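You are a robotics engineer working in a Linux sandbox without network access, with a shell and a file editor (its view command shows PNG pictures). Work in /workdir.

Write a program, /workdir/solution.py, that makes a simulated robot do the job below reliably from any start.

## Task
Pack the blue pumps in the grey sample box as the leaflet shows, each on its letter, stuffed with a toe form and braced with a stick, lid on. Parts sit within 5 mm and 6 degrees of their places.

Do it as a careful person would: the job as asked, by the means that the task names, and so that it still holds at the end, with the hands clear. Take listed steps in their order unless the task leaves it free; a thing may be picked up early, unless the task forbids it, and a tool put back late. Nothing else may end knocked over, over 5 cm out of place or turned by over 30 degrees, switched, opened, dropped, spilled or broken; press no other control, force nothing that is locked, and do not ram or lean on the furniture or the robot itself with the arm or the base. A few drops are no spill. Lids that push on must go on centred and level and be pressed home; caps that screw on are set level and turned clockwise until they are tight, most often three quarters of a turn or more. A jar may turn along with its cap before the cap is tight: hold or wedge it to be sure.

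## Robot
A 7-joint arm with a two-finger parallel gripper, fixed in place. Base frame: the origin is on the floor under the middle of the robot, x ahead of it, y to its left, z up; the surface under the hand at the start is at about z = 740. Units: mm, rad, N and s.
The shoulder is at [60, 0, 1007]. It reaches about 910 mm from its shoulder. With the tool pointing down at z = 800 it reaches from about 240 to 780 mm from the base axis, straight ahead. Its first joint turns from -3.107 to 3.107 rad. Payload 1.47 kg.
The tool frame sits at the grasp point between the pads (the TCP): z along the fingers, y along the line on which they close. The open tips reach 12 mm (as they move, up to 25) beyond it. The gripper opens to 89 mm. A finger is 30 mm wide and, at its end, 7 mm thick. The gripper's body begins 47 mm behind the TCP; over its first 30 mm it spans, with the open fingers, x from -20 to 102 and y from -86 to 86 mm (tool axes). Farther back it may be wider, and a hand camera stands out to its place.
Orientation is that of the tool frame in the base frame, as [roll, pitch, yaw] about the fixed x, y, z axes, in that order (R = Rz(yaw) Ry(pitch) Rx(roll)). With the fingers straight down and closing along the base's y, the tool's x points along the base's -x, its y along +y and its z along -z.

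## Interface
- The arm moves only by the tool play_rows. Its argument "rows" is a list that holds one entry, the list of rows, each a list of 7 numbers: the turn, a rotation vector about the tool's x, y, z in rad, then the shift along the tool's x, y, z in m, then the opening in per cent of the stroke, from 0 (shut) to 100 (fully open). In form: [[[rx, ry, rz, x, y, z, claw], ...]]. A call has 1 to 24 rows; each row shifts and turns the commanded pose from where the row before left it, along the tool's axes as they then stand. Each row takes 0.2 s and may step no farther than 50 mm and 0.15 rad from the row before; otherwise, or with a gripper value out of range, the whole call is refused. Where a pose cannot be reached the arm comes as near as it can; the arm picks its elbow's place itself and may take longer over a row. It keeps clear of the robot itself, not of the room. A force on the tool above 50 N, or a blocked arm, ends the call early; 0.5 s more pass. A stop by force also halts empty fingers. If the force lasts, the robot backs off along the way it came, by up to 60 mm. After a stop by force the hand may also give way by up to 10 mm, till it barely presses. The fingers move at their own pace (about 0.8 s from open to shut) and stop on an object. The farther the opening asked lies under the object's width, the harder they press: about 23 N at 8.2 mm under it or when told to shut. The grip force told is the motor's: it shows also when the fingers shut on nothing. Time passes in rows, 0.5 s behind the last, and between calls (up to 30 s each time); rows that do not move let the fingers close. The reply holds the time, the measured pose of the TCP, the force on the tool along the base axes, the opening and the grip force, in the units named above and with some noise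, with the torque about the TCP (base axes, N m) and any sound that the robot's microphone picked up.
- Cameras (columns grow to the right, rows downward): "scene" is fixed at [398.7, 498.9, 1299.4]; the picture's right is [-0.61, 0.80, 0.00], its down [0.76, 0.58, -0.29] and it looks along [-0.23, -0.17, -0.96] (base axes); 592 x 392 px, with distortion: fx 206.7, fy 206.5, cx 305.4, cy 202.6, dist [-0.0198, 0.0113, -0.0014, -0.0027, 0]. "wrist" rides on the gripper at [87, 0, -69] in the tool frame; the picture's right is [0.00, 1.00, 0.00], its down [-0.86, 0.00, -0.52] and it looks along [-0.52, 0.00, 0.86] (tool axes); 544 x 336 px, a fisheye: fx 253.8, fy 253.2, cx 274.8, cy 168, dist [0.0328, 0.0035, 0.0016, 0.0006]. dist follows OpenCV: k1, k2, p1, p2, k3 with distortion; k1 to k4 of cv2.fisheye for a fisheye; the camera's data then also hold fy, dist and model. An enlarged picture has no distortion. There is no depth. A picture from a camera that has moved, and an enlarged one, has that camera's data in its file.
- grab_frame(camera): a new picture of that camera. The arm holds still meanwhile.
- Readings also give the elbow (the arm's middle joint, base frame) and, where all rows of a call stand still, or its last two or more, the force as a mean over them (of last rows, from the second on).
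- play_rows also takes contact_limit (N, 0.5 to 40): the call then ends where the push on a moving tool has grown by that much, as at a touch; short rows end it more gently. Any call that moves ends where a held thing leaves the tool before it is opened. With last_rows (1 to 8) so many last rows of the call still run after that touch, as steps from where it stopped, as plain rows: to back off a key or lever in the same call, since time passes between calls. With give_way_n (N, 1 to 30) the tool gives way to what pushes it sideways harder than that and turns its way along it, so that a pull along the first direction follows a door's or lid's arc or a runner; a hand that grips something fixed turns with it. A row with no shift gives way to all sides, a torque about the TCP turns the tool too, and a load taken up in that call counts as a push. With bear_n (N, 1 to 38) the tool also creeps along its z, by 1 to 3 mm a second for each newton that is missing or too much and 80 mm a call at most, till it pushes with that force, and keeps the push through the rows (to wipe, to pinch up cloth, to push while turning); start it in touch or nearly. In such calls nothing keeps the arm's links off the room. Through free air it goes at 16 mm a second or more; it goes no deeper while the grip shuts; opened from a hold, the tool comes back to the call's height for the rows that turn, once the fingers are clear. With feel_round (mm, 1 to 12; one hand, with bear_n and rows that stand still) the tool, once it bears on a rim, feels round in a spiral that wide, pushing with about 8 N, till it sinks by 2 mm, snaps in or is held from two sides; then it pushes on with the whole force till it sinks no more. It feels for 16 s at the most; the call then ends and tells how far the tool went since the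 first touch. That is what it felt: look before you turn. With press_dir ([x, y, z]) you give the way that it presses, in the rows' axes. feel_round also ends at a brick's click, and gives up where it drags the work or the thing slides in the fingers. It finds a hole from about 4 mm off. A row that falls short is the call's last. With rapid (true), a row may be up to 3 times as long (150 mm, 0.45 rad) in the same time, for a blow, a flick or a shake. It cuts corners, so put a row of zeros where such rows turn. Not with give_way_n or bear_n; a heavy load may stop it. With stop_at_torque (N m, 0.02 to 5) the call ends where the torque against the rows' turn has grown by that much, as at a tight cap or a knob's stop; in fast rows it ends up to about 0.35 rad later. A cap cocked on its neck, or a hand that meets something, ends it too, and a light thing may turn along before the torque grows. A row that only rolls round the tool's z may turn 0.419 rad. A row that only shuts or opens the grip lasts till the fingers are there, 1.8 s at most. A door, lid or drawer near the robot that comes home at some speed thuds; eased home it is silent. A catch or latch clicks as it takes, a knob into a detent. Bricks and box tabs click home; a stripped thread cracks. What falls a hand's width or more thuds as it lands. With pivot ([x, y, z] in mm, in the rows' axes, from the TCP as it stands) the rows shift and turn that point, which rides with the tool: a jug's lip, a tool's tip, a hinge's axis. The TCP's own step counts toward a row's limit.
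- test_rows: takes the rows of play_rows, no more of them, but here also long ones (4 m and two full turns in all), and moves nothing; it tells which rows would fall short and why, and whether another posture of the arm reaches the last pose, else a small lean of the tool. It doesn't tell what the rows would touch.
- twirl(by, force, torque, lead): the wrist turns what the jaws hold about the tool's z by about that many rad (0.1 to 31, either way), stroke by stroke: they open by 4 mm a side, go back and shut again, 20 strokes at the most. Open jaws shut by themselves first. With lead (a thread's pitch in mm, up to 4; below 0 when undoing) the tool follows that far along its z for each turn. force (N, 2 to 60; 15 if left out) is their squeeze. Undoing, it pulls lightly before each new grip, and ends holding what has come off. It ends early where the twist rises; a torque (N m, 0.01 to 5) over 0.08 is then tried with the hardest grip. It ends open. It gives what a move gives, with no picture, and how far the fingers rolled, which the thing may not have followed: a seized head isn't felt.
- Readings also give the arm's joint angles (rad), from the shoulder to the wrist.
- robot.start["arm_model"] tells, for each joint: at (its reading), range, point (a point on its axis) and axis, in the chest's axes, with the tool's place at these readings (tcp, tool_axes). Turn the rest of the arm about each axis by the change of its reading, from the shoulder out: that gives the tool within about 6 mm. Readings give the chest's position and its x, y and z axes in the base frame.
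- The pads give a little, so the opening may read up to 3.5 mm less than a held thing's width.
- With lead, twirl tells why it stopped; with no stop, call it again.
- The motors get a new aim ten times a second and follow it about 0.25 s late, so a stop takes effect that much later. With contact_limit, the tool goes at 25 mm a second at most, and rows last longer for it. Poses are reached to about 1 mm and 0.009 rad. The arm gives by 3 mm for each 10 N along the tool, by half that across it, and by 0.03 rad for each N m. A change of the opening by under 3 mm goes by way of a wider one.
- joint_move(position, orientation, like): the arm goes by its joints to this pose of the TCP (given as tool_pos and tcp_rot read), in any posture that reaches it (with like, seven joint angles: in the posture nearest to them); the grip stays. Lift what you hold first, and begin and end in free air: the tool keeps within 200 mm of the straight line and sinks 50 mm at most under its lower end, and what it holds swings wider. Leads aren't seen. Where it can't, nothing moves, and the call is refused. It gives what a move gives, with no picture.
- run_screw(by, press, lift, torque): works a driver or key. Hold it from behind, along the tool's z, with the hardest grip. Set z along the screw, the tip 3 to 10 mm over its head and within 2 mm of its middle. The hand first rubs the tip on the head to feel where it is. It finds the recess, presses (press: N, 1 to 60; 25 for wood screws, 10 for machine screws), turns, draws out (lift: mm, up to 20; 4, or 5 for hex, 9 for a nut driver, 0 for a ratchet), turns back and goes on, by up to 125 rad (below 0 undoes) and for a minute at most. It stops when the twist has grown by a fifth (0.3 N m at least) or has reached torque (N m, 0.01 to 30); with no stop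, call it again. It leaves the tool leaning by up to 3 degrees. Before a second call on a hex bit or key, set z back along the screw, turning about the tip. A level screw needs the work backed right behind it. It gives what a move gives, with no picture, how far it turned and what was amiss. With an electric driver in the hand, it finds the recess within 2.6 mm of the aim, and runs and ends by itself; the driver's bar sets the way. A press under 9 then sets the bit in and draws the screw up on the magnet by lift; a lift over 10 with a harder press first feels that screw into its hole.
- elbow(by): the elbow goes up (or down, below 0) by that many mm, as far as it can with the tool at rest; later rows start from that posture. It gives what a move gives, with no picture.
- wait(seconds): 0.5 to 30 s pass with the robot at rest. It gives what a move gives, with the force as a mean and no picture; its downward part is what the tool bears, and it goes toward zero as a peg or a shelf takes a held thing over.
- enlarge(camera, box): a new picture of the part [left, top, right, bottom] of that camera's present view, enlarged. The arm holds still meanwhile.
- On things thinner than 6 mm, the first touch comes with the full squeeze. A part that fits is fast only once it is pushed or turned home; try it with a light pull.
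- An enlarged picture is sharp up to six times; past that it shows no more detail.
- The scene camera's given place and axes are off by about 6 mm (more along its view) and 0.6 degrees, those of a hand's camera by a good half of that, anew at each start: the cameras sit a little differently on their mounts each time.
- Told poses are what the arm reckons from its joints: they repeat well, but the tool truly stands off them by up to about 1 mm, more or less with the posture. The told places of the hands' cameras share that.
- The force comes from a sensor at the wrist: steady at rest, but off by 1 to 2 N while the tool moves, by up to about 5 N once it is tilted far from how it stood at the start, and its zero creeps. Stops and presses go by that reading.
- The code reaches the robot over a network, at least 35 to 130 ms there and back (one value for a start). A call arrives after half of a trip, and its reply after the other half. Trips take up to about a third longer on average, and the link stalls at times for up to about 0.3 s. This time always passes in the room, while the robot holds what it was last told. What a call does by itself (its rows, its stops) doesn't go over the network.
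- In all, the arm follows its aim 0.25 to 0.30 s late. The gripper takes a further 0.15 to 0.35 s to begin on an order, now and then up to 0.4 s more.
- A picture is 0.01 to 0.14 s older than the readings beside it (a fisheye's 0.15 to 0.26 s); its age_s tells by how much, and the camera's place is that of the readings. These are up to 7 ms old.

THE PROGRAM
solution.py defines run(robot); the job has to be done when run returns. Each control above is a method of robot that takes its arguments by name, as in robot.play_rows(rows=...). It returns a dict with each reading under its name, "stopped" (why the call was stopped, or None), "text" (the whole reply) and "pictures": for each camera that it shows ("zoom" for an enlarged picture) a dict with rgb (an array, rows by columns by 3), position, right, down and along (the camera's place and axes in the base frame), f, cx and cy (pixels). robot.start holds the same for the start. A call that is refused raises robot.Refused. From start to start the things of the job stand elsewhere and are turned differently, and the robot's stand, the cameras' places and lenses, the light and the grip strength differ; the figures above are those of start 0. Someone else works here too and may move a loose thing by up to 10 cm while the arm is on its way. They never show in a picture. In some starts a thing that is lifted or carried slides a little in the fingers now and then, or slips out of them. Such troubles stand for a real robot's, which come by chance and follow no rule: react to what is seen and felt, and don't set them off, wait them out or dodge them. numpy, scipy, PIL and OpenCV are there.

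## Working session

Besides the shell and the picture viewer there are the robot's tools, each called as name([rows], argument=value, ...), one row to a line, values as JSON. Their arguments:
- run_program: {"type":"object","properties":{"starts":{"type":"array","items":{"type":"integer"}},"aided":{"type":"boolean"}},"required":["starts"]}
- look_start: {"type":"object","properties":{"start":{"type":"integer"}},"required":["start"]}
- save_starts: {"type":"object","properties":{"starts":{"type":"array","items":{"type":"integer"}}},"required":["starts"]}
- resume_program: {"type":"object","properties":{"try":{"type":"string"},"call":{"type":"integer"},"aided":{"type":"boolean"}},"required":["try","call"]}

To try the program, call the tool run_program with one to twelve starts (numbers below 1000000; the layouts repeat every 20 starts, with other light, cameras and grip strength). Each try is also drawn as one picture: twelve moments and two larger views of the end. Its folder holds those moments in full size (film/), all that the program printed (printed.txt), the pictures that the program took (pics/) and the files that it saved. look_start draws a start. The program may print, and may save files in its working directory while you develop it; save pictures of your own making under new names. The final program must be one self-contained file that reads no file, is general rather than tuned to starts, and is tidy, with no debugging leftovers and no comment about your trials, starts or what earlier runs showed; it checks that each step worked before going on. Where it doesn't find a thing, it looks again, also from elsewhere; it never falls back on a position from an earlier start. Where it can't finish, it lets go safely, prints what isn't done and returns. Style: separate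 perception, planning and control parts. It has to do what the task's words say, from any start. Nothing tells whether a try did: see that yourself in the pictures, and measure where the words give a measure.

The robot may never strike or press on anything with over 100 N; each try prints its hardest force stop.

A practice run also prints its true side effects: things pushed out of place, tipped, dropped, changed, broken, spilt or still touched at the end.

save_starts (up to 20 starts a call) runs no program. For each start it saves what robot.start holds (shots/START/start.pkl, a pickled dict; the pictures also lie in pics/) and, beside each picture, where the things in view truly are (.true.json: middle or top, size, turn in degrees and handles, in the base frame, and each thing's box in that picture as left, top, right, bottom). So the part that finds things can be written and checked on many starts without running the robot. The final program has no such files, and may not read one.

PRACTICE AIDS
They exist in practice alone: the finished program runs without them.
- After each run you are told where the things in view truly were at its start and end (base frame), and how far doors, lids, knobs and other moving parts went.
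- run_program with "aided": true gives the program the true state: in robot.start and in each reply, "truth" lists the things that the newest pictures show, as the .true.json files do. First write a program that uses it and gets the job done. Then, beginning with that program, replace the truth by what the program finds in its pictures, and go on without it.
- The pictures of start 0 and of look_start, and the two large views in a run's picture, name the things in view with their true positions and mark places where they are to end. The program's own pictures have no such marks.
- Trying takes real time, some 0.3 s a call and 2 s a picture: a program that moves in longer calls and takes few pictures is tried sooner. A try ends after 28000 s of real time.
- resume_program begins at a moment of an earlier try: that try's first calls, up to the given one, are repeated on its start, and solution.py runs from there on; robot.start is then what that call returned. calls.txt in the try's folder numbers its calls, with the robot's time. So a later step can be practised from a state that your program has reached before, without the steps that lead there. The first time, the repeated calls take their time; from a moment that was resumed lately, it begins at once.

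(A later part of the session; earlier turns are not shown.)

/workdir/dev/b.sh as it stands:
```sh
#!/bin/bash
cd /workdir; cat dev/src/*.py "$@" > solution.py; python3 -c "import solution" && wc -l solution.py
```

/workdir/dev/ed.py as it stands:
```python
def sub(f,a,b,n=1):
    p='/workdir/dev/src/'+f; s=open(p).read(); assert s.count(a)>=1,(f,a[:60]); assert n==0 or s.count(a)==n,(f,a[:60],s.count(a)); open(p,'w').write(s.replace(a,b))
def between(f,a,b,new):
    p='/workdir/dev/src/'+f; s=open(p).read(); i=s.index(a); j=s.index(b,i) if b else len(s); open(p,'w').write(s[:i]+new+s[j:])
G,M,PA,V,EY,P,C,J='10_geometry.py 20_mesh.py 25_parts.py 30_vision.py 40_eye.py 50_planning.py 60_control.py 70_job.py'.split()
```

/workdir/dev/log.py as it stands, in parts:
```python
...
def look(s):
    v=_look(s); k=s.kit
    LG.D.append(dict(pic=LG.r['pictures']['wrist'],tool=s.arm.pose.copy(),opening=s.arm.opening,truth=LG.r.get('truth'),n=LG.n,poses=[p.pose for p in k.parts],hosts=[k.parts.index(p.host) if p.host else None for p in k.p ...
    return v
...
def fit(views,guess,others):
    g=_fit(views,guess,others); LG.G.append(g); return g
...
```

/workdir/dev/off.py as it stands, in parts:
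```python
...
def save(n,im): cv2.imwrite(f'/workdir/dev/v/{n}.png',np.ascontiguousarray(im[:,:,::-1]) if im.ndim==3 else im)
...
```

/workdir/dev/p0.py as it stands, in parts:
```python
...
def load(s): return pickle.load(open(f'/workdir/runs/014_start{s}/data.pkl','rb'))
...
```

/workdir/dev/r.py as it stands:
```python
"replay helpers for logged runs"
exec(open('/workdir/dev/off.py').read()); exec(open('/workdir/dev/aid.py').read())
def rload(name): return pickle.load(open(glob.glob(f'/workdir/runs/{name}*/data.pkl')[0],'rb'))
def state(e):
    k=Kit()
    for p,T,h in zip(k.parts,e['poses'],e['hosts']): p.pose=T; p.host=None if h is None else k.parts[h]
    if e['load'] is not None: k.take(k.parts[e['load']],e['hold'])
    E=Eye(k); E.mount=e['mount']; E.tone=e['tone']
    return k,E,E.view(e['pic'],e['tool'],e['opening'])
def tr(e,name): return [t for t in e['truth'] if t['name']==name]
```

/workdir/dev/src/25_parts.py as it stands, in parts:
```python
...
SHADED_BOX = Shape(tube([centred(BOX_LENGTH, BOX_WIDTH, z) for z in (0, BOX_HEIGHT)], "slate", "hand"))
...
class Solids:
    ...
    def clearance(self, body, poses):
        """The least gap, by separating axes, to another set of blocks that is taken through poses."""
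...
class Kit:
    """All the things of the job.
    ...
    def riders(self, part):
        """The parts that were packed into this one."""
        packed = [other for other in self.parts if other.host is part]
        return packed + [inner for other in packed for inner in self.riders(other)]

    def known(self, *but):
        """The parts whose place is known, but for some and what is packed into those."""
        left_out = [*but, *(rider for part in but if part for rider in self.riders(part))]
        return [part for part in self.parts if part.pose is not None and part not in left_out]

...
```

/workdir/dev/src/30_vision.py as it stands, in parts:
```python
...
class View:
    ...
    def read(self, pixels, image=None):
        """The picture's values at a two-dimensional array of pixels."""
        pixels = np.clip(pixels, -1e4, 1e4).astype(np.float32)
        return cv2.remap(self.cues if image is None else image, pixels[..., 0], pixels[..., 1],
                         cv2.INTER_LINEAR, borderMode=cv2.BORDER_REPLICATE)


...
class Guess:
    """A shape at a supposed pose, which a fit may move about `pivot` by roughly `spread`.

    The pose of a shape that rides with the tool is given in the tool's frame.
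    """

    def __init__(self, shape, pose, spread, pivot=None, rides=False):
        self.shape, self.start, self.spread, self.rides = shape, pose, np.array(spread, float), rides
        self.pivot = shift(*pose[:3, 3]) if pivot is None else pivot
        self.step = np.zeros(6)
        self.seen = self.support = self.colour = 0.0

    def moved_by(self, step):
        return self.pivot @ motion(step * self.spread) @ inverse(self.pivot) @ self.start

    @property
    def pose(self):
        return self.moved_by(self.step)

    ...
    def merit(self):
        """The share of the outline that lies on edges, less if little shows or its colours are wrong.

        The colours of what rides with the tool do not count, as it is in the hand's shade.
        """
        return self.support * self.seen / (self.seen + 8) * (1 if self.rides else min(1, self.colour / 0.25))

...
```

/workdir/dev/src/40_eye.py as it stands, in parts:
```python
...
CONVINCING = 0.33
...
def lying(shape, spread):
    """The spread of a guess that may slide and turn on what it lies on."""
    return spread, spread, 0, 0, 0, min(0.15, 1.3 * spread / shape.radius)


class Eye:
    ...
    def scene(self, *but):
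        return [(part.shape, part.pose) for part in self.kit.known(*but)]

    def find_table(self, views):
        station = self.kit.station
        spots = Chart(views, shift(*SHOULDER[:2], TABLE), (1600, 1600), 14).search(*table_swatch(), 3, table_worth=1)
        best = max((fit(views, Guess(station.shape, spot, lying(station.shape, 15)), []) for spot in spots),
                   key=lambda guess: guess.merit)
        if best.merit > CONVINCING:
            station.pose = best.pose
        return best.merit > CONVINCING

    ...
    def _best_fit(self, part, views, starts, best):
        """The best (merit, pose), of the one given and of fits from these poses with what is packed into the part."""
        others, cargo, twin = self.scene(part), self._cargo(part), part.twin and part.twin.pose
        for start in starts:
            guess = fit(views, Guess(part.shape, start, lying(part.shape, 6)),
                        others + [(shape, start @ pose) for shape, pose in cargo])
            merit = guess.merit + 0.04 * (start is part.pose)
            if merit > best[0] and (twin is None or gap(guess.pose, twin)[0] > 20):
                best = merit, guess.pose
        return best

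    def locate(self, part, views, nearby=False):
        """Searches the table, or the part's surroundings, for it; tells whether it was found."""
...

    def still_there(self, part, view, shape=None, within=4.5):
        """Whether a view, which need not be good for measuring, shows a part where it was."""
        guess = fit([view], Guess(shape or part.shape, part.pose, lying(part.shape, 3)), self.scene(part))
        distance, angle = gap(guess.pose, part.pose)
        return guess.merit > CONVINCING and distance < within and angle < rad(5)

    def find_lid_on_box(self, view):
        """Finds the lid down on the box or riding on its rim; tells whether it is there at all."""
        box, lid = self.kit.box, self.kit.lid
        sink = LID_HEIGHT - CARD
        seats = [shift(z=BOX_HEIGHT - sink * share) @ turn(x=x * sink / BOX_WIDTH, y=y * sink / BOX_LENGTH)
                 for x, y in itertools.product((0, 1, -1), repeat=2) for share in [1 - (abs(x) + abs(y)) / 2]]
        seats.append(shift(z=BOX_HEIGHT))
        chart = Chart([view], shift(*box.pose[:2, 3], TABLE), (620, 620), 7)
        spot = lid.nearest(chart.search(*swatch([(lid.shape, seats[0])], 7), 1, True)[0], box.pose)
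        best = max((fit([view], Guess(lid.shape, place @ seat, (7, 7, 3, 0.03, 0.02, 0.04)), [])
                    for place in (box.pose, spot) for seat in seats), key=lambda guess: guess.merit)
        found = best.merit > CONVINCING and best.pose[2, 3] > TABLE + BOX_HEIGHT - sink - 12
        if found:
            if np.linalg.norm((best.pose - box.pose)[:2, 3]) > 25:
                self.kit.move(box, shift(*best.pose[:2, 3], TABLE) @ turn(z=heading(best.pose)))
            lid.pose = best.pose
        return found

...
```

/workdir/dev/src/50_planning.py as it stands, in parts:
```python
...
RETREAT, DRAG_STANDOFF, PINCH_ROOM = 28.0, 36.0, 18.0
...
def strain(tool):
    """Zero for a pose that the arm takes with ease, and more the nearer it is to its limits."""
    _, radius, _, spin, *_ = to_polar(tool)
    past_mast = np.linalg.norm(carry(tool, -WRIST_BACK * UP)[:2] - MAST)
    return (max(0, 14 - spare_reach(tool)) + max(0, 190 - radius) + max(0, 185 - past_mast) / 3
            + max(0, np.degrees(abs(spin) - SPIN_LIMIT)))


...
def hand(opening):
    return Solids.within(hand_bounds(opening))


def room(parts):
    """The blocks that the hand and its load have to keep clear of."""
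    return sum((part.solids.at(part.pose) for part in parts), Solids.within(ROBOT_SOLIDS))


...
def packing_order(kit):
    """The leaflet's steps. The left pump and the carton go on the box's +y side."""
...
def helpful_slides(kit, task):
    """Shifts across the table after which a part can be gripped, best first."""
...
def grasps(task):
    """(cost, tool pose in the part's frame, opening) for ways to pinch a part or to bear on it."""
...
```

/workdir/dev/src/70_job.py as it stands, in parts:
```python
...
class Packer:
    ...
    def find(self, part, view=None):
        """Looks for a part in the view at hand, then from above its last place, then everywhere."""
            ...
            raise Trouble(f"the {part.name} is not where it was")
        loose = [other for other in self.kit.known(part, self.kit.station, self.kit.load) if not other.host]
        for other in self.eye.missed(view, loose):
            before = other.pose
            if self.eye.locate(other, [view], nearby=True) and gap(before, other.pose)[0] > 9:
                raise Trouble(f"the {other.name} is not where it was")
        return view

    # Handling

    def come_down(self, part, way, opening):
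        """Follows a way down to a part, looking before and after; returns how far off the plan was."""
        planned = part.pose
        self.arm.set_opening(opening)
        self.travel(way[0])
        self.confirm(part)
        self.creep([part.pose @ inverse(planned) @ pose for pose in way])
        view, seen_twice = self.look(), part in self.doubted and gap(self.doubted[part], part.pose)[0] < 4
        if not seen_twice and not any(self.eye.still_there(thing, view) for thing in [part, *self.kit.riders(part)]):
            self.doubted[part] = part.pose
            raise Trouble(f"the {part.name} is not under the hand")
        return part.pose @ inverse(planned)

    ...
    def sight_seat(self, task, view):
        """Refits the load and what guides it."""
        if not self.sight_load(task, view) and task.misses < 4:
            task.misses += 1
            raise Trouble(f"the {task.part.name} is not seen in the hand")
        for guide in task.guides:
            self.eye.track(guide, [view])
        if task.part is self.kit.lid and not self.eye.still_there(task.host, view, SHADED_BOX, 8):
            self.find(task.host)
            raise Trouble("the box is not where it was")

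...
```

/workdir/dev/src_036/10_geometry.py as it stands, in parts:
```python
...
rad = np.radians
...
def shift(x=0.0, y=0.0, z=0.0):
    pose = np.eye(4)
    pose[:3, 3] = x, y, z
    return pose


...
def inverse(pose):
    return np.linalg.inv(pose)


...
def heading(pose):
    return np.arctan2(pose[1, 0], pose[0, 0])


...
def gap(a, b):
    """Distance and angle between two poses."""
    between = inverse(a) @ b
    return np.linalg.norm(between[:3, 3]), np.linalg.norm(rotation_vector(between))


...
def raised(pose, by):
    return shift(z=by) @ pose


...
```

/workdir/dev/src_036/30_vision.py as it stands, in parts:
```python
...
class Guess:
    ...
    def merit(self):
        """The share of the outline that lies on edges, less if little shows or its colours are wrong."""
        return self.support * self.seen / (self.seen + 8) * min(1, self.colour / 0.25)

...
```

```bash
cd /workdir && tail -32 runs/042_start109/log.txt | cut -c1-150; echo; tail -22 runs/042_start112/log.txt | cut -c1-150; sed -n 330,484p dev/src/30_vision.py
```

```text
[602|284]   #70 still lid OK m0.80 n76 c0.57 (-0.9,-0.7,0.0,0.5|t0/0) fit(1.7,-1.9,0.0,-0.1|t0/0)
[607|286]   shut 31.9
[616|289] DELIVER lid
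[616|290]   #71 refit lid OK m0.86 n111 c0.61 (0.2,0.6,2.2,0.7|t0/0) dh [-0.   1.3  1.4] [-0.5 -0.   0.1]
[628|294]   #72 refit lid OK m0.62 n109 c0.78 (-3.3,1.1,0.3,0.2|t11/11) dh [ 0.  -2.8 -1.2] [0.9 0.  0.1]
[628|294]   #72 still box OK m0.34 n147 c0.18 (-0.7,-0.4,0.0,-0.3|t0/0) fit(1.9,-1.0,0.0,-0.4|t0/0)
[630|296]   #73 refit lid OK m0.58 n110 c0.81 (-3.1,1.1,1.2,0.3|t10/10) dh [-0.1  1.2 -0.1] [-0.2  0.  -0.4]
[630|296]   #73 still box FAIL m0.32 n145 c0.17 (-0.7,-0.4,0.0,-0.3|t0/0) fit(2.6,-0.6,0.0,-0.3|t0/0)
[636|300]   #74 locat box OK m0.43 n17 c0.24 (-65.4,-308.2,0.0,168.1|t0/0) 
[636|300] PRINT Once more: the box is not where it was.
[636|300] DELIVER lid
[636|301]   #75 refit lid OK m0.77 n109 c0.61 (-2.0,1.3,2.1,0.3|t10/10) dh [0.  0.9 0.9] [-0.6 -0.   0.4]
[636|301] PRINT Once more: there is no clear way.
[636|301] DELIVER lid
[636|302]   #76 refit lid OK m0.77 n110 c0.60 (-2.0,1.3,2.2,0.3|t10/10) dh [-0.   0.1  0. ] [-0. -0. -0.]
[636|302] PRINT Once more: there is no clear way.
[636|302] DELIVER lid
[636|303]   #77 refit lid OK m0.77 n110 c0.58 (-2.0,1.3,2.2,0.3|t10/10) dh [-0. -0.  0.] [ 0. -0. -0.]
[636|303] PRINT Once more: there is no clear way.
[636|303] DELIVER lid
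[636|304]   #78 refit lid OK m0.77 n110 c0.60 (-2.0,1.3,2.2,0.3|t10/10) dh [ 0.  0. -0.] [-0.  0.  0.]
[636|304] PRINT Once more: there is no clear way.
[636|304] DELIVER lid
[636|305]   #79 refit lid OK m0.77 n110 c0.61 (-2.0,1.3,2.2,0.3|t10/10) dh [ 0.  -0.1 -0. ] [0. 0. 0.]
[636|305] PRINT Once more: there is no clear way.
[636|305] DELIVER lid
[636|306]   #80 refit lid OK m0.76 n110 c0.62 (-2.0,1.3,2.2,0.3|t10/10) dh [-0.  0.  0.] [-0. -0. -0.]
[636|306] PRINT Once more: there is no clear way.
[636|306] PRINT Not done: the lid is not packed. Still out of the box: lid.
[636|306] GIVE_UP 
[636|306] PUT_BACK 
[673|315] END cpu 52

[676|329] PRINT Once more: the box is not where it was.
[676|329] DELIVER lid
[676|330]   #86 refit lid OK m0.75 n131 c0.50 (-1.7,1.5,7.3,-0.2|t10/12) dh [-0.2 -2.8 -2.7] [ 1.1 -0.  -0.4]
[682|333]   #87 refit lid OK m0.66 n128 c0.67 (1.6,1.9,10.4,-0.4|t9/12) dh [0.4 4.3 2.5] [-1.5 -0.   0.7]
[682|333]   #87 still box OK m0.36 n233 c0.22 (0.2,1.6,0.0,-0.9|t0/0) fit(2.5,-0.9,0.0,-0.2|t0/0)
[684|335]   #88 refit lid OK m0.69 n129 c0.73 (2.7,1.1,14.7,-0.7|t8/12) dh [0.2 6.1 0.8] [-2.2 -0.   0.2]
[684|335]   #88 still box FAIL m0.32 n212 c0.19 (0.2,1.6,0.0,-0.9|t0/0) fit(1.5,-2.3,0.0,-0.8|t0/0)
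[689|339]   #89 locat box OK m0.41 n281 c0.30 (0.2,1.6,0.0,-0.9|t0/0) 
[689|339] PRINT Once more: the box is not where it was.
[689|339] DELIVER lid
[689|340]   #90 refit lid OK m0.72 n130 c0.54 (-1.8,1.5,4.7,-0.3|t10/12) dh [ -0.6 -10.2  -3.2] [ 3.5 -0.  -0.9]
[694|343]   #91 refit lid OK m0.67 n131 c0.69 (-2.2,0.9,4.8,-0.2|t10/12) dh [-0.1 -0.  -0.4] [ 0.1 -0.  -0.3]
[694|343]   #91 still box OK m0.35 n226 c0.22 (0.2,1.6,0.0,-0.9|t0/0) fit(2.4,-0.9,0.0,-0.2|t0/0)
[696|345]   #92 refit lid OK m0.66 n131 c0.74 (-2.6,1.2,4.4,-0.1|t11/12) dh [ 0.  -0.6 -0. ] [ 0.2 -0.   0. ]
[696|345]   #92 still box FAIL m0.31 n211 c0.19 (0.2,1.6,0.0,-0.9|t0/0) fit(2.4,-0.8,0.0,-0.2|t0/0)
[702|349]   #93 locat box OK m0.37 n279 c0.24 (0.4,1.7,0.0,-1.0|t0/0) 
[702|349] PRINT Once more: the box is not where it was.
[702|349] PRINT Not done: the lid is not packed. Still out of the box: lid.
[702|349] GIVE_UP 
[702|349] PUT_BACK 
[716|353]   q [  80   43   65  133 -101  128   63] r 445
[738|359] END cpu 63
                view.remount(mount)
    rate(views, guesses, others)
    return mount


def mount_slopes(outline, pose):
    return np.stack([outline.slide(pose, motion(0.01 * k * MOUNT_SPREAD)) for k in np.eye(6)], 1) / 0.01


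def rate(views, guesses, others):
    """Notes how much of each guess's outline is in view, and what share of that lies on edges."""
    totals = np.zeros((len(guesses), 3))
    for k, outline in outlines(views, guesses, others, 3):
        total, colouring = outline.weights.sum(), outline.colouring()
        totals[k] += total, outline.hits() @ outline.weights, total * colouring.sum() / max(len(colouring), 1)
    for guess, (total, hit, coloured) in zip(guesses, totals):
        guess.seen, guess.support, guess.colour = total, hit / max(total, 1e-6), coloured / max(total, 1e-6)


def fit(views, guess, others):
    """Searches round a guess for its shape, and settles it there."""
    reach = 2.2 * max(guess.spread[:3].max(), guess.spread[3:].max() * guess.shape.radius * 0.7)
    seen = [outline for _, outline in outlines(views, [guess], others, reach)]
    if seen:
        guess.step = guess.step + best_step(seen, [guess.slopes(outline) for outline in seen])
        settle(views, [guess], others, (2.5, 1.4, 0.9))
    return guess


def between_ends(views, pose, others):
    """A stick's pose, shifted along it to where the edges of its sides begin and end."""
    shifts, gains = np.arange(-90, 91.0), 0.0
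    for _, outline in outlines(views, [Guess(LONG_STICK, pose, np.zeros(6))], others, 3):
        past_end = np.abs(outline.points[:, 0] - shifts[:, None]) - STICK_LENGTH / 2
        gains = gains + (past_end < 0) @ ((outline.hits() - 0.25) / outline.scales)
    gains = gains - 0.001 * np.abs(shifts)
    return pose @ shift(shifts[np.argmax(gains)])


def seat_camera(views):
    """A first estimate of how the camera sits on the hand, from where it sees the open fingers."""
    fingers = Guess(FINGERTIPS, np.eye(4), np.zeros(6), rides=True)
    mount = np.zeros(6)
    for _ in range(2):
        seen = [outline for _, outline in outlines(views, [fingers], [], 16)]
        shifts = np.array([1, 1, 1, 0, 0, 0])
        slopes = [mount_slopes(outline, outline.view.tool) * shifts for outline in seen]
        mount = mount + best_step(seen, slopes) * shifts * MOUNT_SPREAD
        for view in views:
            view.remount(mount)
    return settle(views, [fingers], [], (1.5, 0.8), mount)


def white_balance(views, scene, colour):
    """Gains for red, green and blue that give what has a known colour in the scene that colour."""
    samples = []
    for view in views:
        pixels = view.lattice(4).reshape(-1, 2)
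        _, colours, owners = cast(view.origin, view.rays(pixels), scene + view.hand * (colour != "hand"))
        pixels = pixels[(colours == COLOUR_INDEX[colour]) & (owners == 0) & view.shows(pixels)]
        if len(pixels):
            samples.append(view.read(pixels[None], cv2.GaussianBlur(view.rgb.astype(np.float32), (0, 0), 1.5))[0])
    return COLOURS[colour] / np.median(np.concatenate(samples), axis=0)


class Chart:
    """What several views show of a level stretch from above, at a series of heights."""

    UNSEEN = 0.15

    def __init__(self, views, middle, size, cell, hiding=()):
        self.views, self.cell = views, cell
        self.frame = middle @ shift(-size[0] / 2, -size[1] / 2)
        x, y = np.meshgrid(*(np.arange(0, extent, cell) for extent in size), indexing="ij")
        self.points = carry(self.frame, np.stack([x, y, 0 * x], axis=-1))
        self.open = [self._open_pixels(view, [*view.hand, *hiding]) for view in views]
        self.layers = {}

    def _open_pixels(self, view, hiding):
        """Where no known thing stands between the camera and the stretch."""
        pixels = view.lattice(4)
        rays = view.rays(pixels.reshape(-1, 2))
        depth = np.minimum(cast(view.origin, rays, hiding)[0], 1e5)
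        free = (view.origin[2] + depth * rays[:, 2] < self.frame[2, 3] + 3).reshape(pixels.shape[:2])
        return cv2.resize((free & view.shows(pixels)).astype(np.float32), tuple(view.size.tolist()))

    def evidence(self, level, colour):
        """How much each cell of a level looks like a colour; steep views count most."""
        if level not in self.layers:
            points, self.layers[level] = self.points + 10 * level * UP, []
            for view, free in zip(self.views, self.open):
                pixels = view.project(points)
                weight = unit(view.origin - points)[..., 2].clip(0) ** 6 * view.shows(pixels)
                weight *= view.read(pixels, free) > 0.99
                self.layers[level].append((weight.astype(np.float32), view.read(pixels, view.tints)))
        total, weights, table = 0.003 * self.UNSEEN, 0.003, COLOUR_INDEX["table"]
        for weight, tints in self.layers[level]:
            rival = 0 if colour == table else 0.8 * likeness(tints, table)
            total, weights = total + weight * likeness(tints, colour) * (1 - rival), weights + weight
        return total / weights

    def search(self, points, colours, count, twofold=False, table_worth=0.5):
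        """The likeliest poses, best first, for a pattern of coloured points; those on the table count less."""
        reach = np.linalg.norm(points[:, :2], axis=1).max()
        pad, (rows, columns) = int(reach / self.cell) + 2, self.points.shape[:2]
        keys = list(zip(np.rint(points[:, 2] / 10).astype(int), colours))
        padded = {key: np.pad(self.evidence(*key), pad, constant_values=self.UNSEEN)
                  * (table_worth if key[1] == COLOUR_INDEX["table"] else 1) for key in set(keys)}
        angles = np.arange(0, np.pi * (2 - twofold), min(rad(15), 1.3 * self.cell / reach))
        scores = np.zeros((len(angles), rows, columns), np.float32)
        for angle, score in zip(angles, scores):
            cells = np.rint(carry(turn(z=angle), points)[:, :2] / self.cell).astype(int) + pad
            for (i, j), key in zip(cells, keys):
                score += padded[key][i:i + rows, j:j + columns]
        poses = []
        for _ in range(count):
            k, i, j = np.unravel_index(scores.argmax(), scores.shape)
            poses.append(self.frame @ shift(i * self.cell, j * self.cell) @ turn(z=angles[k]))
            near = int(np.ceil(0.3 * reach / self.cell))
            alike = np.abs(wrap((angles - angles[k]) * (1 + twofold))) < rad(35) * (1 + twofold)
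            scores[alike, max(i - near, 0):i + near + 1, max(j - near, 0):j + near + 1] = -1
        return poses


def swatch(scene, margin, count=170):
    """Points on and round some shapes with the colours that they show from anywhere well above."""
    corners = np.concatenate([carry(pose, shape.corners) for shape, pose in scene])
    low, high = corners.min(axis=0), corners.max(axis=0)
    random = np.random.default_rng(0)
    border = 4 + 2 * margin + 0.25 * high[2]
    aims = random.uniform(low - (border, border, 0), high + (border, border, 0), (3000, 3))
    eyes = (low + high) / 2 + 3000 * np.array([(x, y, 1) for x in (-0.2, 0.2) for y in (-0.2, 0.2)])
    eye = eyes[random.integers(len(eyes), size=len(aims))]
    points, colours = np.zeros_like(aims), np.zeros(len(aims), int)
    for origin in eyes:
        mine = np.all(eye == origin, axis=1)
        rays = unit(aims[mine] - origin)
        depth, colours[mine], _ = cast(origin, rays, scene)
        points[mine] = origin + rays * np.minimum(depth, (-1 - origin[2]) / rays[:, 2])[:, None]
    steady = np.all([cast(origin, unit(points - origin), scene)[1] == colours for origin in eyes], axis=0)
    points, colours = points[steady], colours[steady]
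    odds = 1 / np.sqrt(np.bincount(colours))[colours]
    chosen = random.choice(len(points), count, replace=False, p=odds / odds.sum())
    return points[chosen], colours[chosen]


def table_swatch():
    """Coloured points to either side of the table's three free edges."""
    marks = []
    for gap_to_edge in (12, 30):
        for y in np.linspace(-TABLE_SIDE + 30, TABLE_SIDE - 30, 30):
            marks += [(gap_to_edge, y, "table"), (-gap_to_edge, y, "ground")]
        for x, (side, colour) in itertools.product(np.linspace(20, TABLE_DEPTH - 20, 16), ((1, "steel"), (-1, "green"))):
            marks += [(x, side * (TABLE_SIDE - gap_to_edge), "table"), (x, side * (TABLE_SIDE + gap_to_edge), colour)]
    return np.array([(x, y, 0) for x, y, _ in marks]), np.array([COLOUR_INDEX[colour] for *_, colour in marks])
```

```bash
cd /workdir && cat > /tmp/e.py <<'EOF'
exec(open('dev/ed.py').read())
sub(V,'''    The pose of a shape that rides with the tool is given in the tool's frame.
    """

    def __init__(self, shape, pose, spread, pivot=None, rides=False):
        self.shape, self.start, self.spread, self.rides = shape, pose, np.array(spread, float), rides
''','''    The pose of a shape that rides with the tool is given in the tool's frame.  The colours of such
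    a shape do not count, as it is in the hand's shade, nor do those of one that is said to be shaded.
    """

    def __init__(self, shape, pose, spread, pivot=None, rides=False, shaded=False):
        self.shape, self.start, self.spread = shape, pose, np.array(spread, float)
        self.rides, self.shaded = rides, rides or shaded
''')
sub(V,'''        """The share of the outline that lies on edges, less if little shows or its colours are wrong.

        The colours of what rides with the tool do not count, as it is in the hand's shade.
        """
        return self.support * self.seen / (self.seen + 8) * (1 if self.rides else''','''        """The share of the outline that lies on edges, less if little shows or its colours are wrong."""
        return self.support * self.seen / (self.seen + 8) * (1 if self.shaded else''')
sub(EY,'''            guess = fit(views, Guess(part.shape, start, lying(part.shape, 6)),
                        others + [(shape, start @ pose) for shape, pose in cargo])
            merit = guess.merit + 0.04 * (start is part.pose)
''','''            guess = fit(views, Guess(part.shape, start, lying(part.shape, 6), shaded=self.under_lid()),
                        others + [(shape, start @ pose) for shape, pose in cargo])
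            enough_shows = min(1, 3 * guess.seen / part.shape.radius)
            merit = guess.merit + 0.04 if start is part.pose else guess.merit * enough_shows
''')
sub(EY,'''    def find_table(self, views):''','''    def under_lid(self):
        """Whether the lid is in the hand, and casts its shadow on what the camera sees."""
        return self.kit.load is self.kit.lid

    def find_table(self, views):''')
between(EY,'    def still_there(','    def find_lid_on_box','''    def still_there(self, part, view):
        """Whether a view, which need not be good for measuring, shows a part where it was."""
        shape = SHADED_BOX if self.under_lid() else part.shape
        guess = fit([view], Guess(shape, part.pose, lying(part.shape, 3), shaded=self.under_lid()), self.scene(part))
        distance, angle = gap(guess.pose, part.pose)
        within = 8 if part in (self.kit.box, self.kit.lid) else 4.5
        return guess.merit > CONVINCING and distance < within and angle < rad(5)

''')
sub(J,'''        view, seen_twice = self.look(), part in self.doubted and gap(self.doubted[part], part.pose)[0] < 4
        if not seen_twice and not any(self.eye.still_there(thing, view) for thing in [part, *self.kit.riders(part)]):
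            self.doubted[part] = part.pose
''','''        if not self.vouch_for([part, *self.kit.riders(part)], self.look()):
            self.doubted[part] = part.pose
''')
sub(J,'''    # Handling
''','''    def vouch_for(self, things, view):
        """Whether a close view shows one of these things, or the first was found again where it was doubted."""
        part = things[0]
        found_again = part in self.doubted and gap(self.doubted[part], part.pose)[0] < 4
        return found_again or any(self.eye.still_there(thing, view) for thing in things)

    # Handling
''')
sub(J,'''        if task.part is self.kit.lid and not self.eye.still_there(task.host, view, SHADED_BOX, 8):
            self.find(task.host)
''','''        if task.part is self.kit.lid and not self.vouch_for([task.host], view):
            doubted = task.host.pose
            self.find(task.host)
            self.doubted[task.host] = doubted
''')
EOF
python3 /tmp/e.py && dev/b.sh dev/log.py && cat dev/ed.py dev/t_survey.py dev/off.py | head -80; grep -n "" runs/042_start108/log.txt | tail -30 | cut -c1-150
```

```text
2242 solution.py
def sub(f,a,b,n=1):
    p='/workdir/dev/src/'+f; s=open(p).read(); assert s.count(a)>=1,(f,a[:60]); assert n==0 or s.count(a)==n,(f,a[:60],s.count(a)); open(p,'w').write(s.replace(a,b))
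def between(f,a,b,new):
    p='/workdir/dev/src/'+f; s=open(p).read(); i=s.index(a); j=s.index(b,i) if b else len(s); open(p,'w').write(s[:i]+new+s[j:])
G,M,PA,V,EY,P,C,J='10_geometry.py 20_mesh.py 25_parts.py 30_vision.py 40_eye.py 50_planning.py 60_control.py 70_job.py'.split()
"re-run the survey's locating on recorded pictures: t_survey.py k n"
exec(open('/workdir/dev/r.py').read()); import time
F=sorted(f for f in glob.glob('/workdir/runs/0[2-9]*/data.pkl') if f>'/workdir/runs/026')[int(sys.argv[1])::int(sys.argv[2])]; bad=0;n=0;t0=time.time()
for f in F:
    D=pickle.load(open(f,'rb'))
    if len(D)<6 or D[0]['n']>3 or not D[0]['truth']: continue
    k=Kit(); E=Eye(k); T=Kit(); V=[E.view(e['pic'],e['tool'],e['opening']) for e in D[:4]]; n+=1
    for e in D[:4]: take_truth(T,e['truth'])
    o=[]
    if not E.find_table(V[:1]): print(f[14:25],'no table',[e['n'] for e in D[:5]]); continue
    for p in k.parts[1:]:
        E.locate(p,V)
        if p is k.lid: E.balance(V)
    if all(p.pose is not None for p in k.pumps): E.tell_pumps_apart(V)
    for p in k.parts[1:]:
        c=[q for q in T.parts if q.name==p.name and q.pose is not None]
        if p.pose is None: o.append(p.name+' missing')
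        elif c:
            d,a=min(gap(p.nearest(p.pose,q.pose),q.pose) for q in c)
            if d>7 or a>.1: o.append(f'{p.name} {d:.0f} {np.degrees(a):.0f}')
    if o: bad+=1; print(f[14:25],o)
print(bad,'bad of',n,f'{time.time()-t0:.0f}s')
"offline helpers on top of src"
import sys,glob,json,pickle,os
for f in sorted(glob.glob('/workdir/dev/src/*.py')): exec(compile(open(f).read(),f,'exec'))
def save(n,im): cv2.imwrite(f'/workdir/dev/v/{n}.png',np.ascontiguousarray(im[:,:,::-1]) if im.ndim==3 else im)
def pic(path):
    c=json.load(open(path[:-4]+'.json')); c['rgb']=cv2.imread(path)[:,:,::-1].copy(); return c
def calviews(n='005'):
    C=pickle.load(open(f'/workdir/dev/cal_{n}.pkl','rb')); V={}
    for k,c in C.items():
        d=dict(c); d.update(position=c['p'],right=c['R'][0],down=c['R'][1],along=c['R'][2],cx=c['cx']+.5,cy=c['cy']+.5); V[k]=View(d)
    return V
def draw(view,items,others=(),sc=1,width=1.5,crop=False):
    im=cv2.resize(view.rgb,None,fx=sc,fy=sc,interpolation=cv2.INTER_CUBIC); P=[]
    for i,(s,p) in enumerate(items):
        o=Outline(view,s,p,[x for j,x in enumerate(items) if j!=i]+list(others),4); off,w=o.match(width)
        for q,a,b,pl,k in zip(o.pixels,off,w,o.plain,o.scales):
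            col=(0,255,0) if b>0 and abs(a)<max(1.2,k*.8) else ((255,160,0) if pl else (255,0,0))
            u,v=((q+.5)*sc).astype(int); im[v:v+1+(sc>1),u:u+1+(sc>1)]=col
        P.append(o.pixels)
    if crop:
        P=np.vstack(P)*sc
        if len(P):
            c=(P.min(0)+P.max(0))/2; h=int((P.max(0)-P.min(0)).max()/2+12); im=cv2.resize(cv2.getRectSubPix(im,(2*h,2*h),tuple(map(float,np.round(c)+.5))),(crop,crop),interpolation=cv2.INTER_AREA)
        else: im=cv2.resize(im,(crop,crop))
    return im
def grid(ims,cols):
    H=max(i.shape[0] for i in ims);W=max(i.shape[1] for i in ims)
    ims=[cv2.copyMakeBorder(i,0,H-i.shape[0],0,W-i.shape[1],0) for i in ims]
    while len(ims)%cols: ims.append(np.zeros_like(ims[0]))
    return np.vstack([np.hstack(ims[r:r+cols]) for r in range(0,len(ims),cols)])
def shapefit(build,x0,sig,views,others=(),widths=(4,3,2,1.5,1,1,.8),verbose=True,count=400):
    "build(x)->list of (pieces,pose)"
    x=np.array(x0,float); x0=x.copy(); sig=np.broadcast_to(np.array(sig,float),x.shape)
    for wd in widths:
        items=[(Shape(p),T) for p,T in build(x)]
        O=[(i,Outline(v,s,T,[y for j,y in enumerate(items) if j!=i]+list(others),wd*2.5,count)) for v in views for i,(s,T) in enumerate(items)]
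        O=[(i,o) for i,o in O if len(o.points)]
        M=[o.match(wd) for _,o in O]
        off=np.concatenate([m[0]/o.scales for m,(_,o) in zip(M,O)]); w=np.concatenate([m[1]*o.weights for m,(_,o) in zip(M,O)])
        def sl(x):
            B=build(x); cs=[np.concatenate([q for q,_ in p])[items[i][0].kept].reshape(-1,3) for i,(p,T) in enumerate(B)]; r=[]
            for i,o in O:
                e=items[i][0].edges[o.edges]; P=cs[i][e[:,0]]*(1-o.shares)+cs[i][e[:,1]]*o.shares
                r.append(np.sum((o.view.project(carry(B[i][1],P))-o.pixels)*o.normals,1)/o.scales)
            return np.concatenate(r)
        J=np.stack([sl(x+np.eye(len(x))[k]*sig[k]*.01)/.01 for k in range(len(x))],1); d=np.zeros(len(x))
        for it in range(8):
            r=off-J@d; ww=w/(1+(r/(wd*.5))**2)**2/.7**2
            d=np.linalg.solve(J.T@(J*ww[:,None])+np.eye(len(x)),J.T@(ww*off)-(x-x0)/sig)
        x=x+d*sig
        if verbose: print(wd,len(off),'med',np.median(np.abs(off[w>0])).round(2),'inl',np.mean((np.abs(off)<1)&(w>0)).round(2))
    return x
np.set_printoptions(suppress=True,linewidth=200,precision=2)
55:[220|105]   #27 track left pump OK m0.57 n234 c0.62 (-0.4,1.2,-0.4,-0.1|t1/0) 
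56:[226|107]   #28 refit toe form OK m0.58 n91 c0.49 (-4.0,1.1,0.9,1.1|t8/8) dh [-0.3  0.1 -0.1] [ 0.2 -0.4 -0.2]
57:[226|107]   #28 track left pump OK m0.44 n151 c0.51 (-0.9,0.9,-0.4,-0.3|t1/0) 
58:[239|113]   #29 track toe form OK m0.67 n102 c0.61 (-0.5,0.4,-0.5,-0.9|t1/0) 
59:[239|113] SEATED toe form est [ 1.3  0.  -0. ] 1.3 true [ 1.   0.3 -0.5] 2.0
60:[239|113] FETCH toe form
61:[244|117]   #30 locat toe form OK m0.72 n129 c0.89 (-1.9,0.5,0.5,0.6|t0/0) 
62:[248|119]   #31 still toe form FAIL m0.00 n135 c0.21 (46.9,-71.2,0.5,-9.4|t0/0) fit(47.1,-70.1,0.5,-11.1|t0/0)
63:[248|119] PRINT Once more: the toe form is not under the hand.
64:[251|120] FETCH toe form
65:[254|123]   #32 locat toe form OK m0.61 n130 c0.84 (-0.9,0.3,0.5,0.4|t0/0) 
66:[254|123] PRINT Once more: the toe form is not where it was.
67:[255|124] FETCH toe form
68:[255|124] DRAG toe form
69:[255|124] PRINT Once more: the toe form cannot be gripped where it lies.
70:[255|124] FETCH toe form
71:[255|124] DRAG toe form
72:[255|124] PRINT Once more: the toe form cannot be gripped where it lies.
73:[255|124] FETCH toe form
74:[255|124] DRAG toe form
75:[255|124] PRINT Once more: the toe form cannot be gripped where it lies.
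76:[255|124] FETCH toe form
77:[255|124] DRAG toe form
78:[255|124] PRINT Once more: the toe form cannot be gripped where it lies.
79:[255|124] FETCH toe form
80:[255|124] DRAG toe form
81:[255|124] PRINT Once more: the toe form cannot be gripped where it lies.
82:[255|124] PRINT Not done: the toe form is not packed. Still out of the box: lid, stick, stick, carton, sac
83:[255|124] GIVE_UP 
84:[255|124] END cpu 33
```

```bash
cd /workdir && export OMP_NUM_THREADS=1 OPENBLAS_NUM_THREADS=1 && cat > /tmp/t.py <<'EOF'
exec(open('/workdir/dev/r.py').read())
D=rload('042_start108'); e=D[32]; k,E,v=state(e)
E.locate(k.forms[1],[v],nearby=True) if k.forms[1].host is None else E.locate(k.forms[0],[v],nearby=True)
for p in k.parts[1:]:
    q=inverse(k.station.pose)@p.pose; print(p.name,q[:3,3].round(),round(np.degrees(heading(q))),p.host and p.host.name)
print(k.station.pose[:3,3],np.degrees(heading(k.station.pose)))
save('a',np.hstack([cv2.resize(D[i]['pic']['rgb'],None,fx=1.3,fy=1.3) for i in (30,32)]))
pickle.dump([(p.pose,k.parts.index(p.host) if p.host else None) for p in k.parts],open('/tmp/k108.pkl','wb'))
EOF
python3 /tmp/t.py; cat dev/t_mc.py dev/t_sim.py
```

```text
box [230.  43.   0.] -85 None
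lid [189. 334.   0.] -1 None
divider [230.  66.   2.] -85 box
left pump [273.  71.   2.] -85 box
right pump [182.  63.   2.] 95 box
stick rest [ 383. -295.    0.] 76 None
stick [ 365. -291.   19.] 76 None
stick [ 406. -301.   19.] 77 None
carton [450. 281.   0.] 65 None
sachet [ 282. -404.    0.] 7 None
toe form [273.  17.   7.] -84 left pump
toe form [ 347. -149.    0.] -91 None
[211.6 211.7 740. ] 45.03483944177361
"Monte-Carlo of 'someone moves a thing' on the planner: t_mc.py what count seed"
src=open('/workdir/dev/t_plan.py').read(); exec(src[:src.index('for s,k in kits()')])
import copy,collections
if not os.path.exists('/workdir/dev/kits.pkl'):
    pickle.dump([(s,[p.pose for p in k.parts]) for s,k in kits() if all(p.pose is not None for p in k.parts if p is not k.rest and p is not k.carton)],open('/workdir/dev/kits.pkl','wb'))
KS=pickle.load(open('/workdir/dev/kits.pkl','rb'))
K=Kit()
def setup(poses,upto):
    for p,T in zip(K.parts,poses): p.pose=T; p.host=None
    if K.carton.pose is None: K.carton.pose=K.station.pose@shift(430,290)@turn(z=.3)
    TS=packing_order(K)
    for t in TS[:upto]: t.part.host=t.host; t.part.pose=t.host.pose@t.seat
    return TS
def valid(p):
    x,y,_=carry(inverse(K.station.pose)@p.pose,p.shape.corners).T
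    if x.min()<0 or np.abs(y).max()>TABLE_SIDE: return False
    return room(K.known(p,K.station)).clearance(p.solids,[p.pose])>MARGIN and room([K.station]).clearance(p.solids,[raised(p.pose,7)])>MARGIN
MARGIN=5
def disturb(p,rng):
    old=p.pose
    for _ in range(60):
        a,d=rng.uniform(0,2*np.pi),rng.uniform(40,100); r=rng.uniform(-1,1)*min(.26,15/p.shape.radius)
        K.move(p,shift(d*np.cos(a),d*np.sin(a))@old@turn(z=r))
        if p in K.sticks: p.pose=at_height(p.pose,TABLE+3.5)
        if valid(p): return True
    K.move(p,old); return False
def xy(p): T=inverse(K.station.pose)@p.pose; return f'({T[0,3]:.0f},{T[1,3]:.0f},{np.degrees(heading(T)):.0f})'
exec(open('/workdir/dev/t_sim.py').read())
if __name__=='__main__':
    what,count,seed=sys.argv[1],int(sys.argv[2]),int(sys.argv[3]); rng=np.random.default_rng(seed); res=collections.Counter(); fails=[]; t0=time.time(); worst=0
    idx={'divider':[0],'pump':[1,2],'form':[3,4],'stick':[5,6],'carton':[7],'sachet':[8],'lid':[7,9]}
    for n in range(count):
        s,poses=KS[n%len(KS)]
        i=int(rng.choice(idx[what])) if what in idx else int(rng.integers(10))
        TS=setup(poses,i); p=K.box if what=='box' else K.lid if what=='lid' else TS[i].part
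        if i>7: do_stage(TS[-1])
        if not disturb(p,rng): continue
        start=[q.pose for q in K.parts]; where=xy(p); t1=time.time()
        try: r=''.join(do_task(TS,j) for j in (range(i,10) if what in('box','lid') else [i])); res['ok '+''.join(sorted(set(r)))]+=1
        except Trouble as e: res['FAIL']+=1; fails.append((s,i,start)); print(' ',s,i,what,where,e)
        worst=max(worst,time.time()-t1)
    print(what,dict(res),f'{time.time()-t0:.0f}s worst {worst:.0f}s'); pickle.dump(fails,open(f'/tmp/fails_{what}.pkl','wb'))
def do_room(task):
    m='D'
    if task.part is K.lid and not helpful_slides(K,task): K.move(K.box,plan_box_turn(K,task)[1]@K.box.pose); m='B'
    way,tool,op,sl=plan_drag(K,task); route(K.station,hand(op),overhead(K.box.pose[:3,3],420),way[0],0); task.part.pose=sl@task.part.pose
    return m+'T'*int(op==TOUCH_OPENING and task.part is not K.lid)
def do_stage(closing): return do_room(closing) if plan_pick(K,closing) is None else ''
def do_task(TS,j):
    task=TS[j]; p=task.part; m=''
    if j==7: m+=do_stage(TS[-1]).lower()
    for _ in range(4):
        if (pl:=plan_pick(K,task)) is not None: break
        m+=do_room(task)
    else: raise Trouble(p.name+' does not slide')
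    g,h,way=pl; route(K.station,hand(task.opening),overhead(K.box.pose[:3,3],420) if p is not K.lid else way[0],way[0],0)
    body=hand(task.width)+p.solids.at(h); w,mg=way_out(room(K.known(p)),body,raised(p.pose@g,16))
    route(K.station,body,w[2],aloft(body,task.tool_path(h)[0]),32)
    p.host=task.host; K.move(p,task.host.pose@task.seat); return m
```

View /workdir/dev/v/a.png

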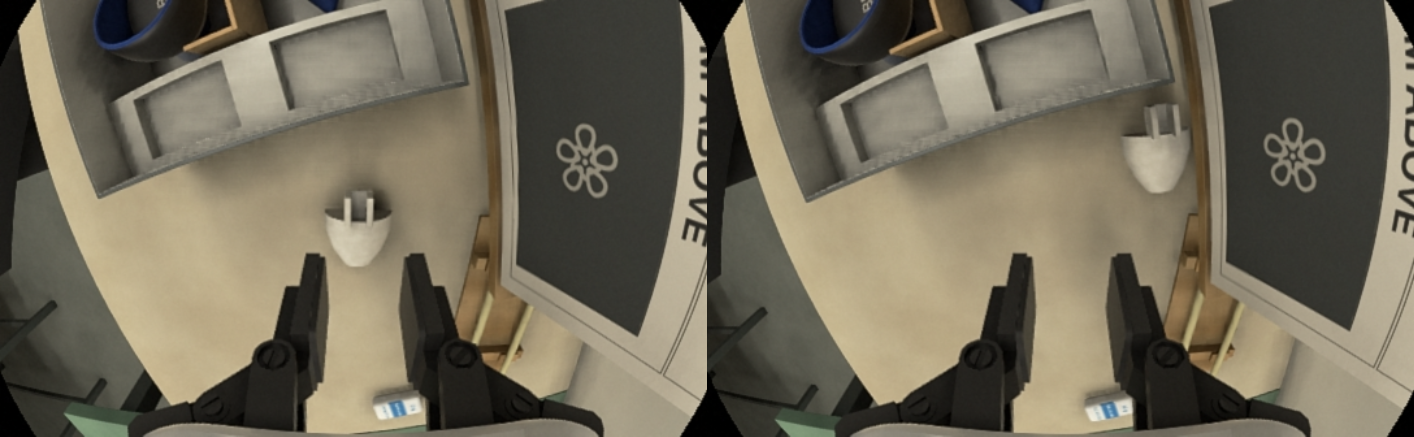

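```bash
cd /workdir && export OMP_NUM_THREADS=1 OPENBLAS_NUM_THREADS=1 && cat > /tmp/t.py <<'EOF'
exec(open('/workdir/dev/r.py').read())
k=Kit()
for p,(T,h) in zip(k.parts,pickle.load(open('/tmp/k108.pkl','rb'))): p.pose=T; p.host=None if h is None else k.parts[h]
task=packing_order(k)[4]; part=task.part
around=room(k.known(part)); opts=[]
for cost,grasp,opening in grasps(task):
    tool,body=part.pose@grasp,hand(opening)
    c=around.clearance(body,[tool,tool@shift(z=-DRAG_STANDOFF)])
    opts.append((c,strain(tool),part.solids.clearance(body,[raised(grasp,3)]),opening,cost,(inverse(k.station.pose)@tool)[:3,2].round(2)))
opts.sort(key=lambda o:-o[0])
for o in opts[:25]: print(*[np.round(x,1) for x in o[:5]],o[5])
S=helpful_slides(k,task); print(len(S),[(round(c,1),(k.station.pose[:3,:3].T@s[:3,3]).round()) for c,s in S[:6]])
EOF
python3 /tmp/t.py
```

```text
4.9 0.0 0.5 4.0 56.9 [ 0.8  0.3 -0.5]
3.5 0.0 1.6 4.0 50.2 [ 0.8  0.4 -0.5]
2.7 0.0 3.0 4.0 56.9 [ 0.7  0.5 -0.5]
-2.1 0.0 2.5 4.0 50.2 [ 0.6  0.3 -0.7]
-5.1 0.0 1.3 4.0 43.5 [ 0.6  0.3 -0.8]
-5.4 0.0 6.2 4.0 50.2 [ 0.6  0.3 -0.7]
-5.6 0.0 1.3 4.0 43.5 [ 0.6  0.3 -0.8]
-6.4 0.0 6.8 4.0 50.2 [ 0.6  0.3 -0.7]
-8.3 0.0 39.9 4.0 56.9 [ 0.9  0.1 -0.5]
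-9.0 0.0 39.9 4.0 56.9 [ 0.7  0.5 -0.5]
-9.6 0.0 40.0 4.0 56.9 [ 0.8  0.3 -0.5]
-9.9 0.0 1.8 4.0 50.2 [ 0.6  0.3 -0.7]
-10.1 0.0 2.1 4.0 43.5 [ 0.5 -0.1 -0.9]
-10.3 0.0 0.5 4.0 43.5 [ 0.5  0.1 -0.9]
-10.7 0.0 39.9 4.0 56.9 [ 0.3  0.8 -0.5]
-11.5 0.0 0.5 4.0 43.5 [ 0.5  0.1 -0.9]
-11.8 0.0 40.0 4.0 56.9 [ 0.5  0.7 -0.5]
-12.0 0.0 35.4 4.0 50.2 [ 0.8  0.4 -0.5]
-12.7 2.7 -0.0 4.0 36.9 [ 0.3 -0.  -0.9]
-12.9 0.0 35.4 4.0 50.2 [ 0.4  0.7 -0.5]
-13.3 0.0 1.3 4.0 50.2 [ 0.7 -0.  -0.7]
-13.5 0.0 2.8 4.0 43.5 [ 0.3  0.3 -0.9]
-14.0 0.0 8.0 79.5 4.8 [ 0.5  0.1 -0.9]
-16.4 0.0 3.0 4.0 56.9 [ 0.5  0.7 -0.5]
-16.5 0.0 -3.0 4.0 36.9 [ 0.3 -0.  -0.9]
42 [(np.float64(6.2), array([ -39., -147.,    0.])), (np.float64(6.6), array([-116., -116.,    0.])), (np.float64(6.6), array([ -82., -142.,    0.])), (np.float64(6.6), array([ -42., -158.,    0.])), (np.float64(7.0), array([-80., -46.,   0.])), (np.float64(7.0), array([-124., -124.,    0.]))]
```

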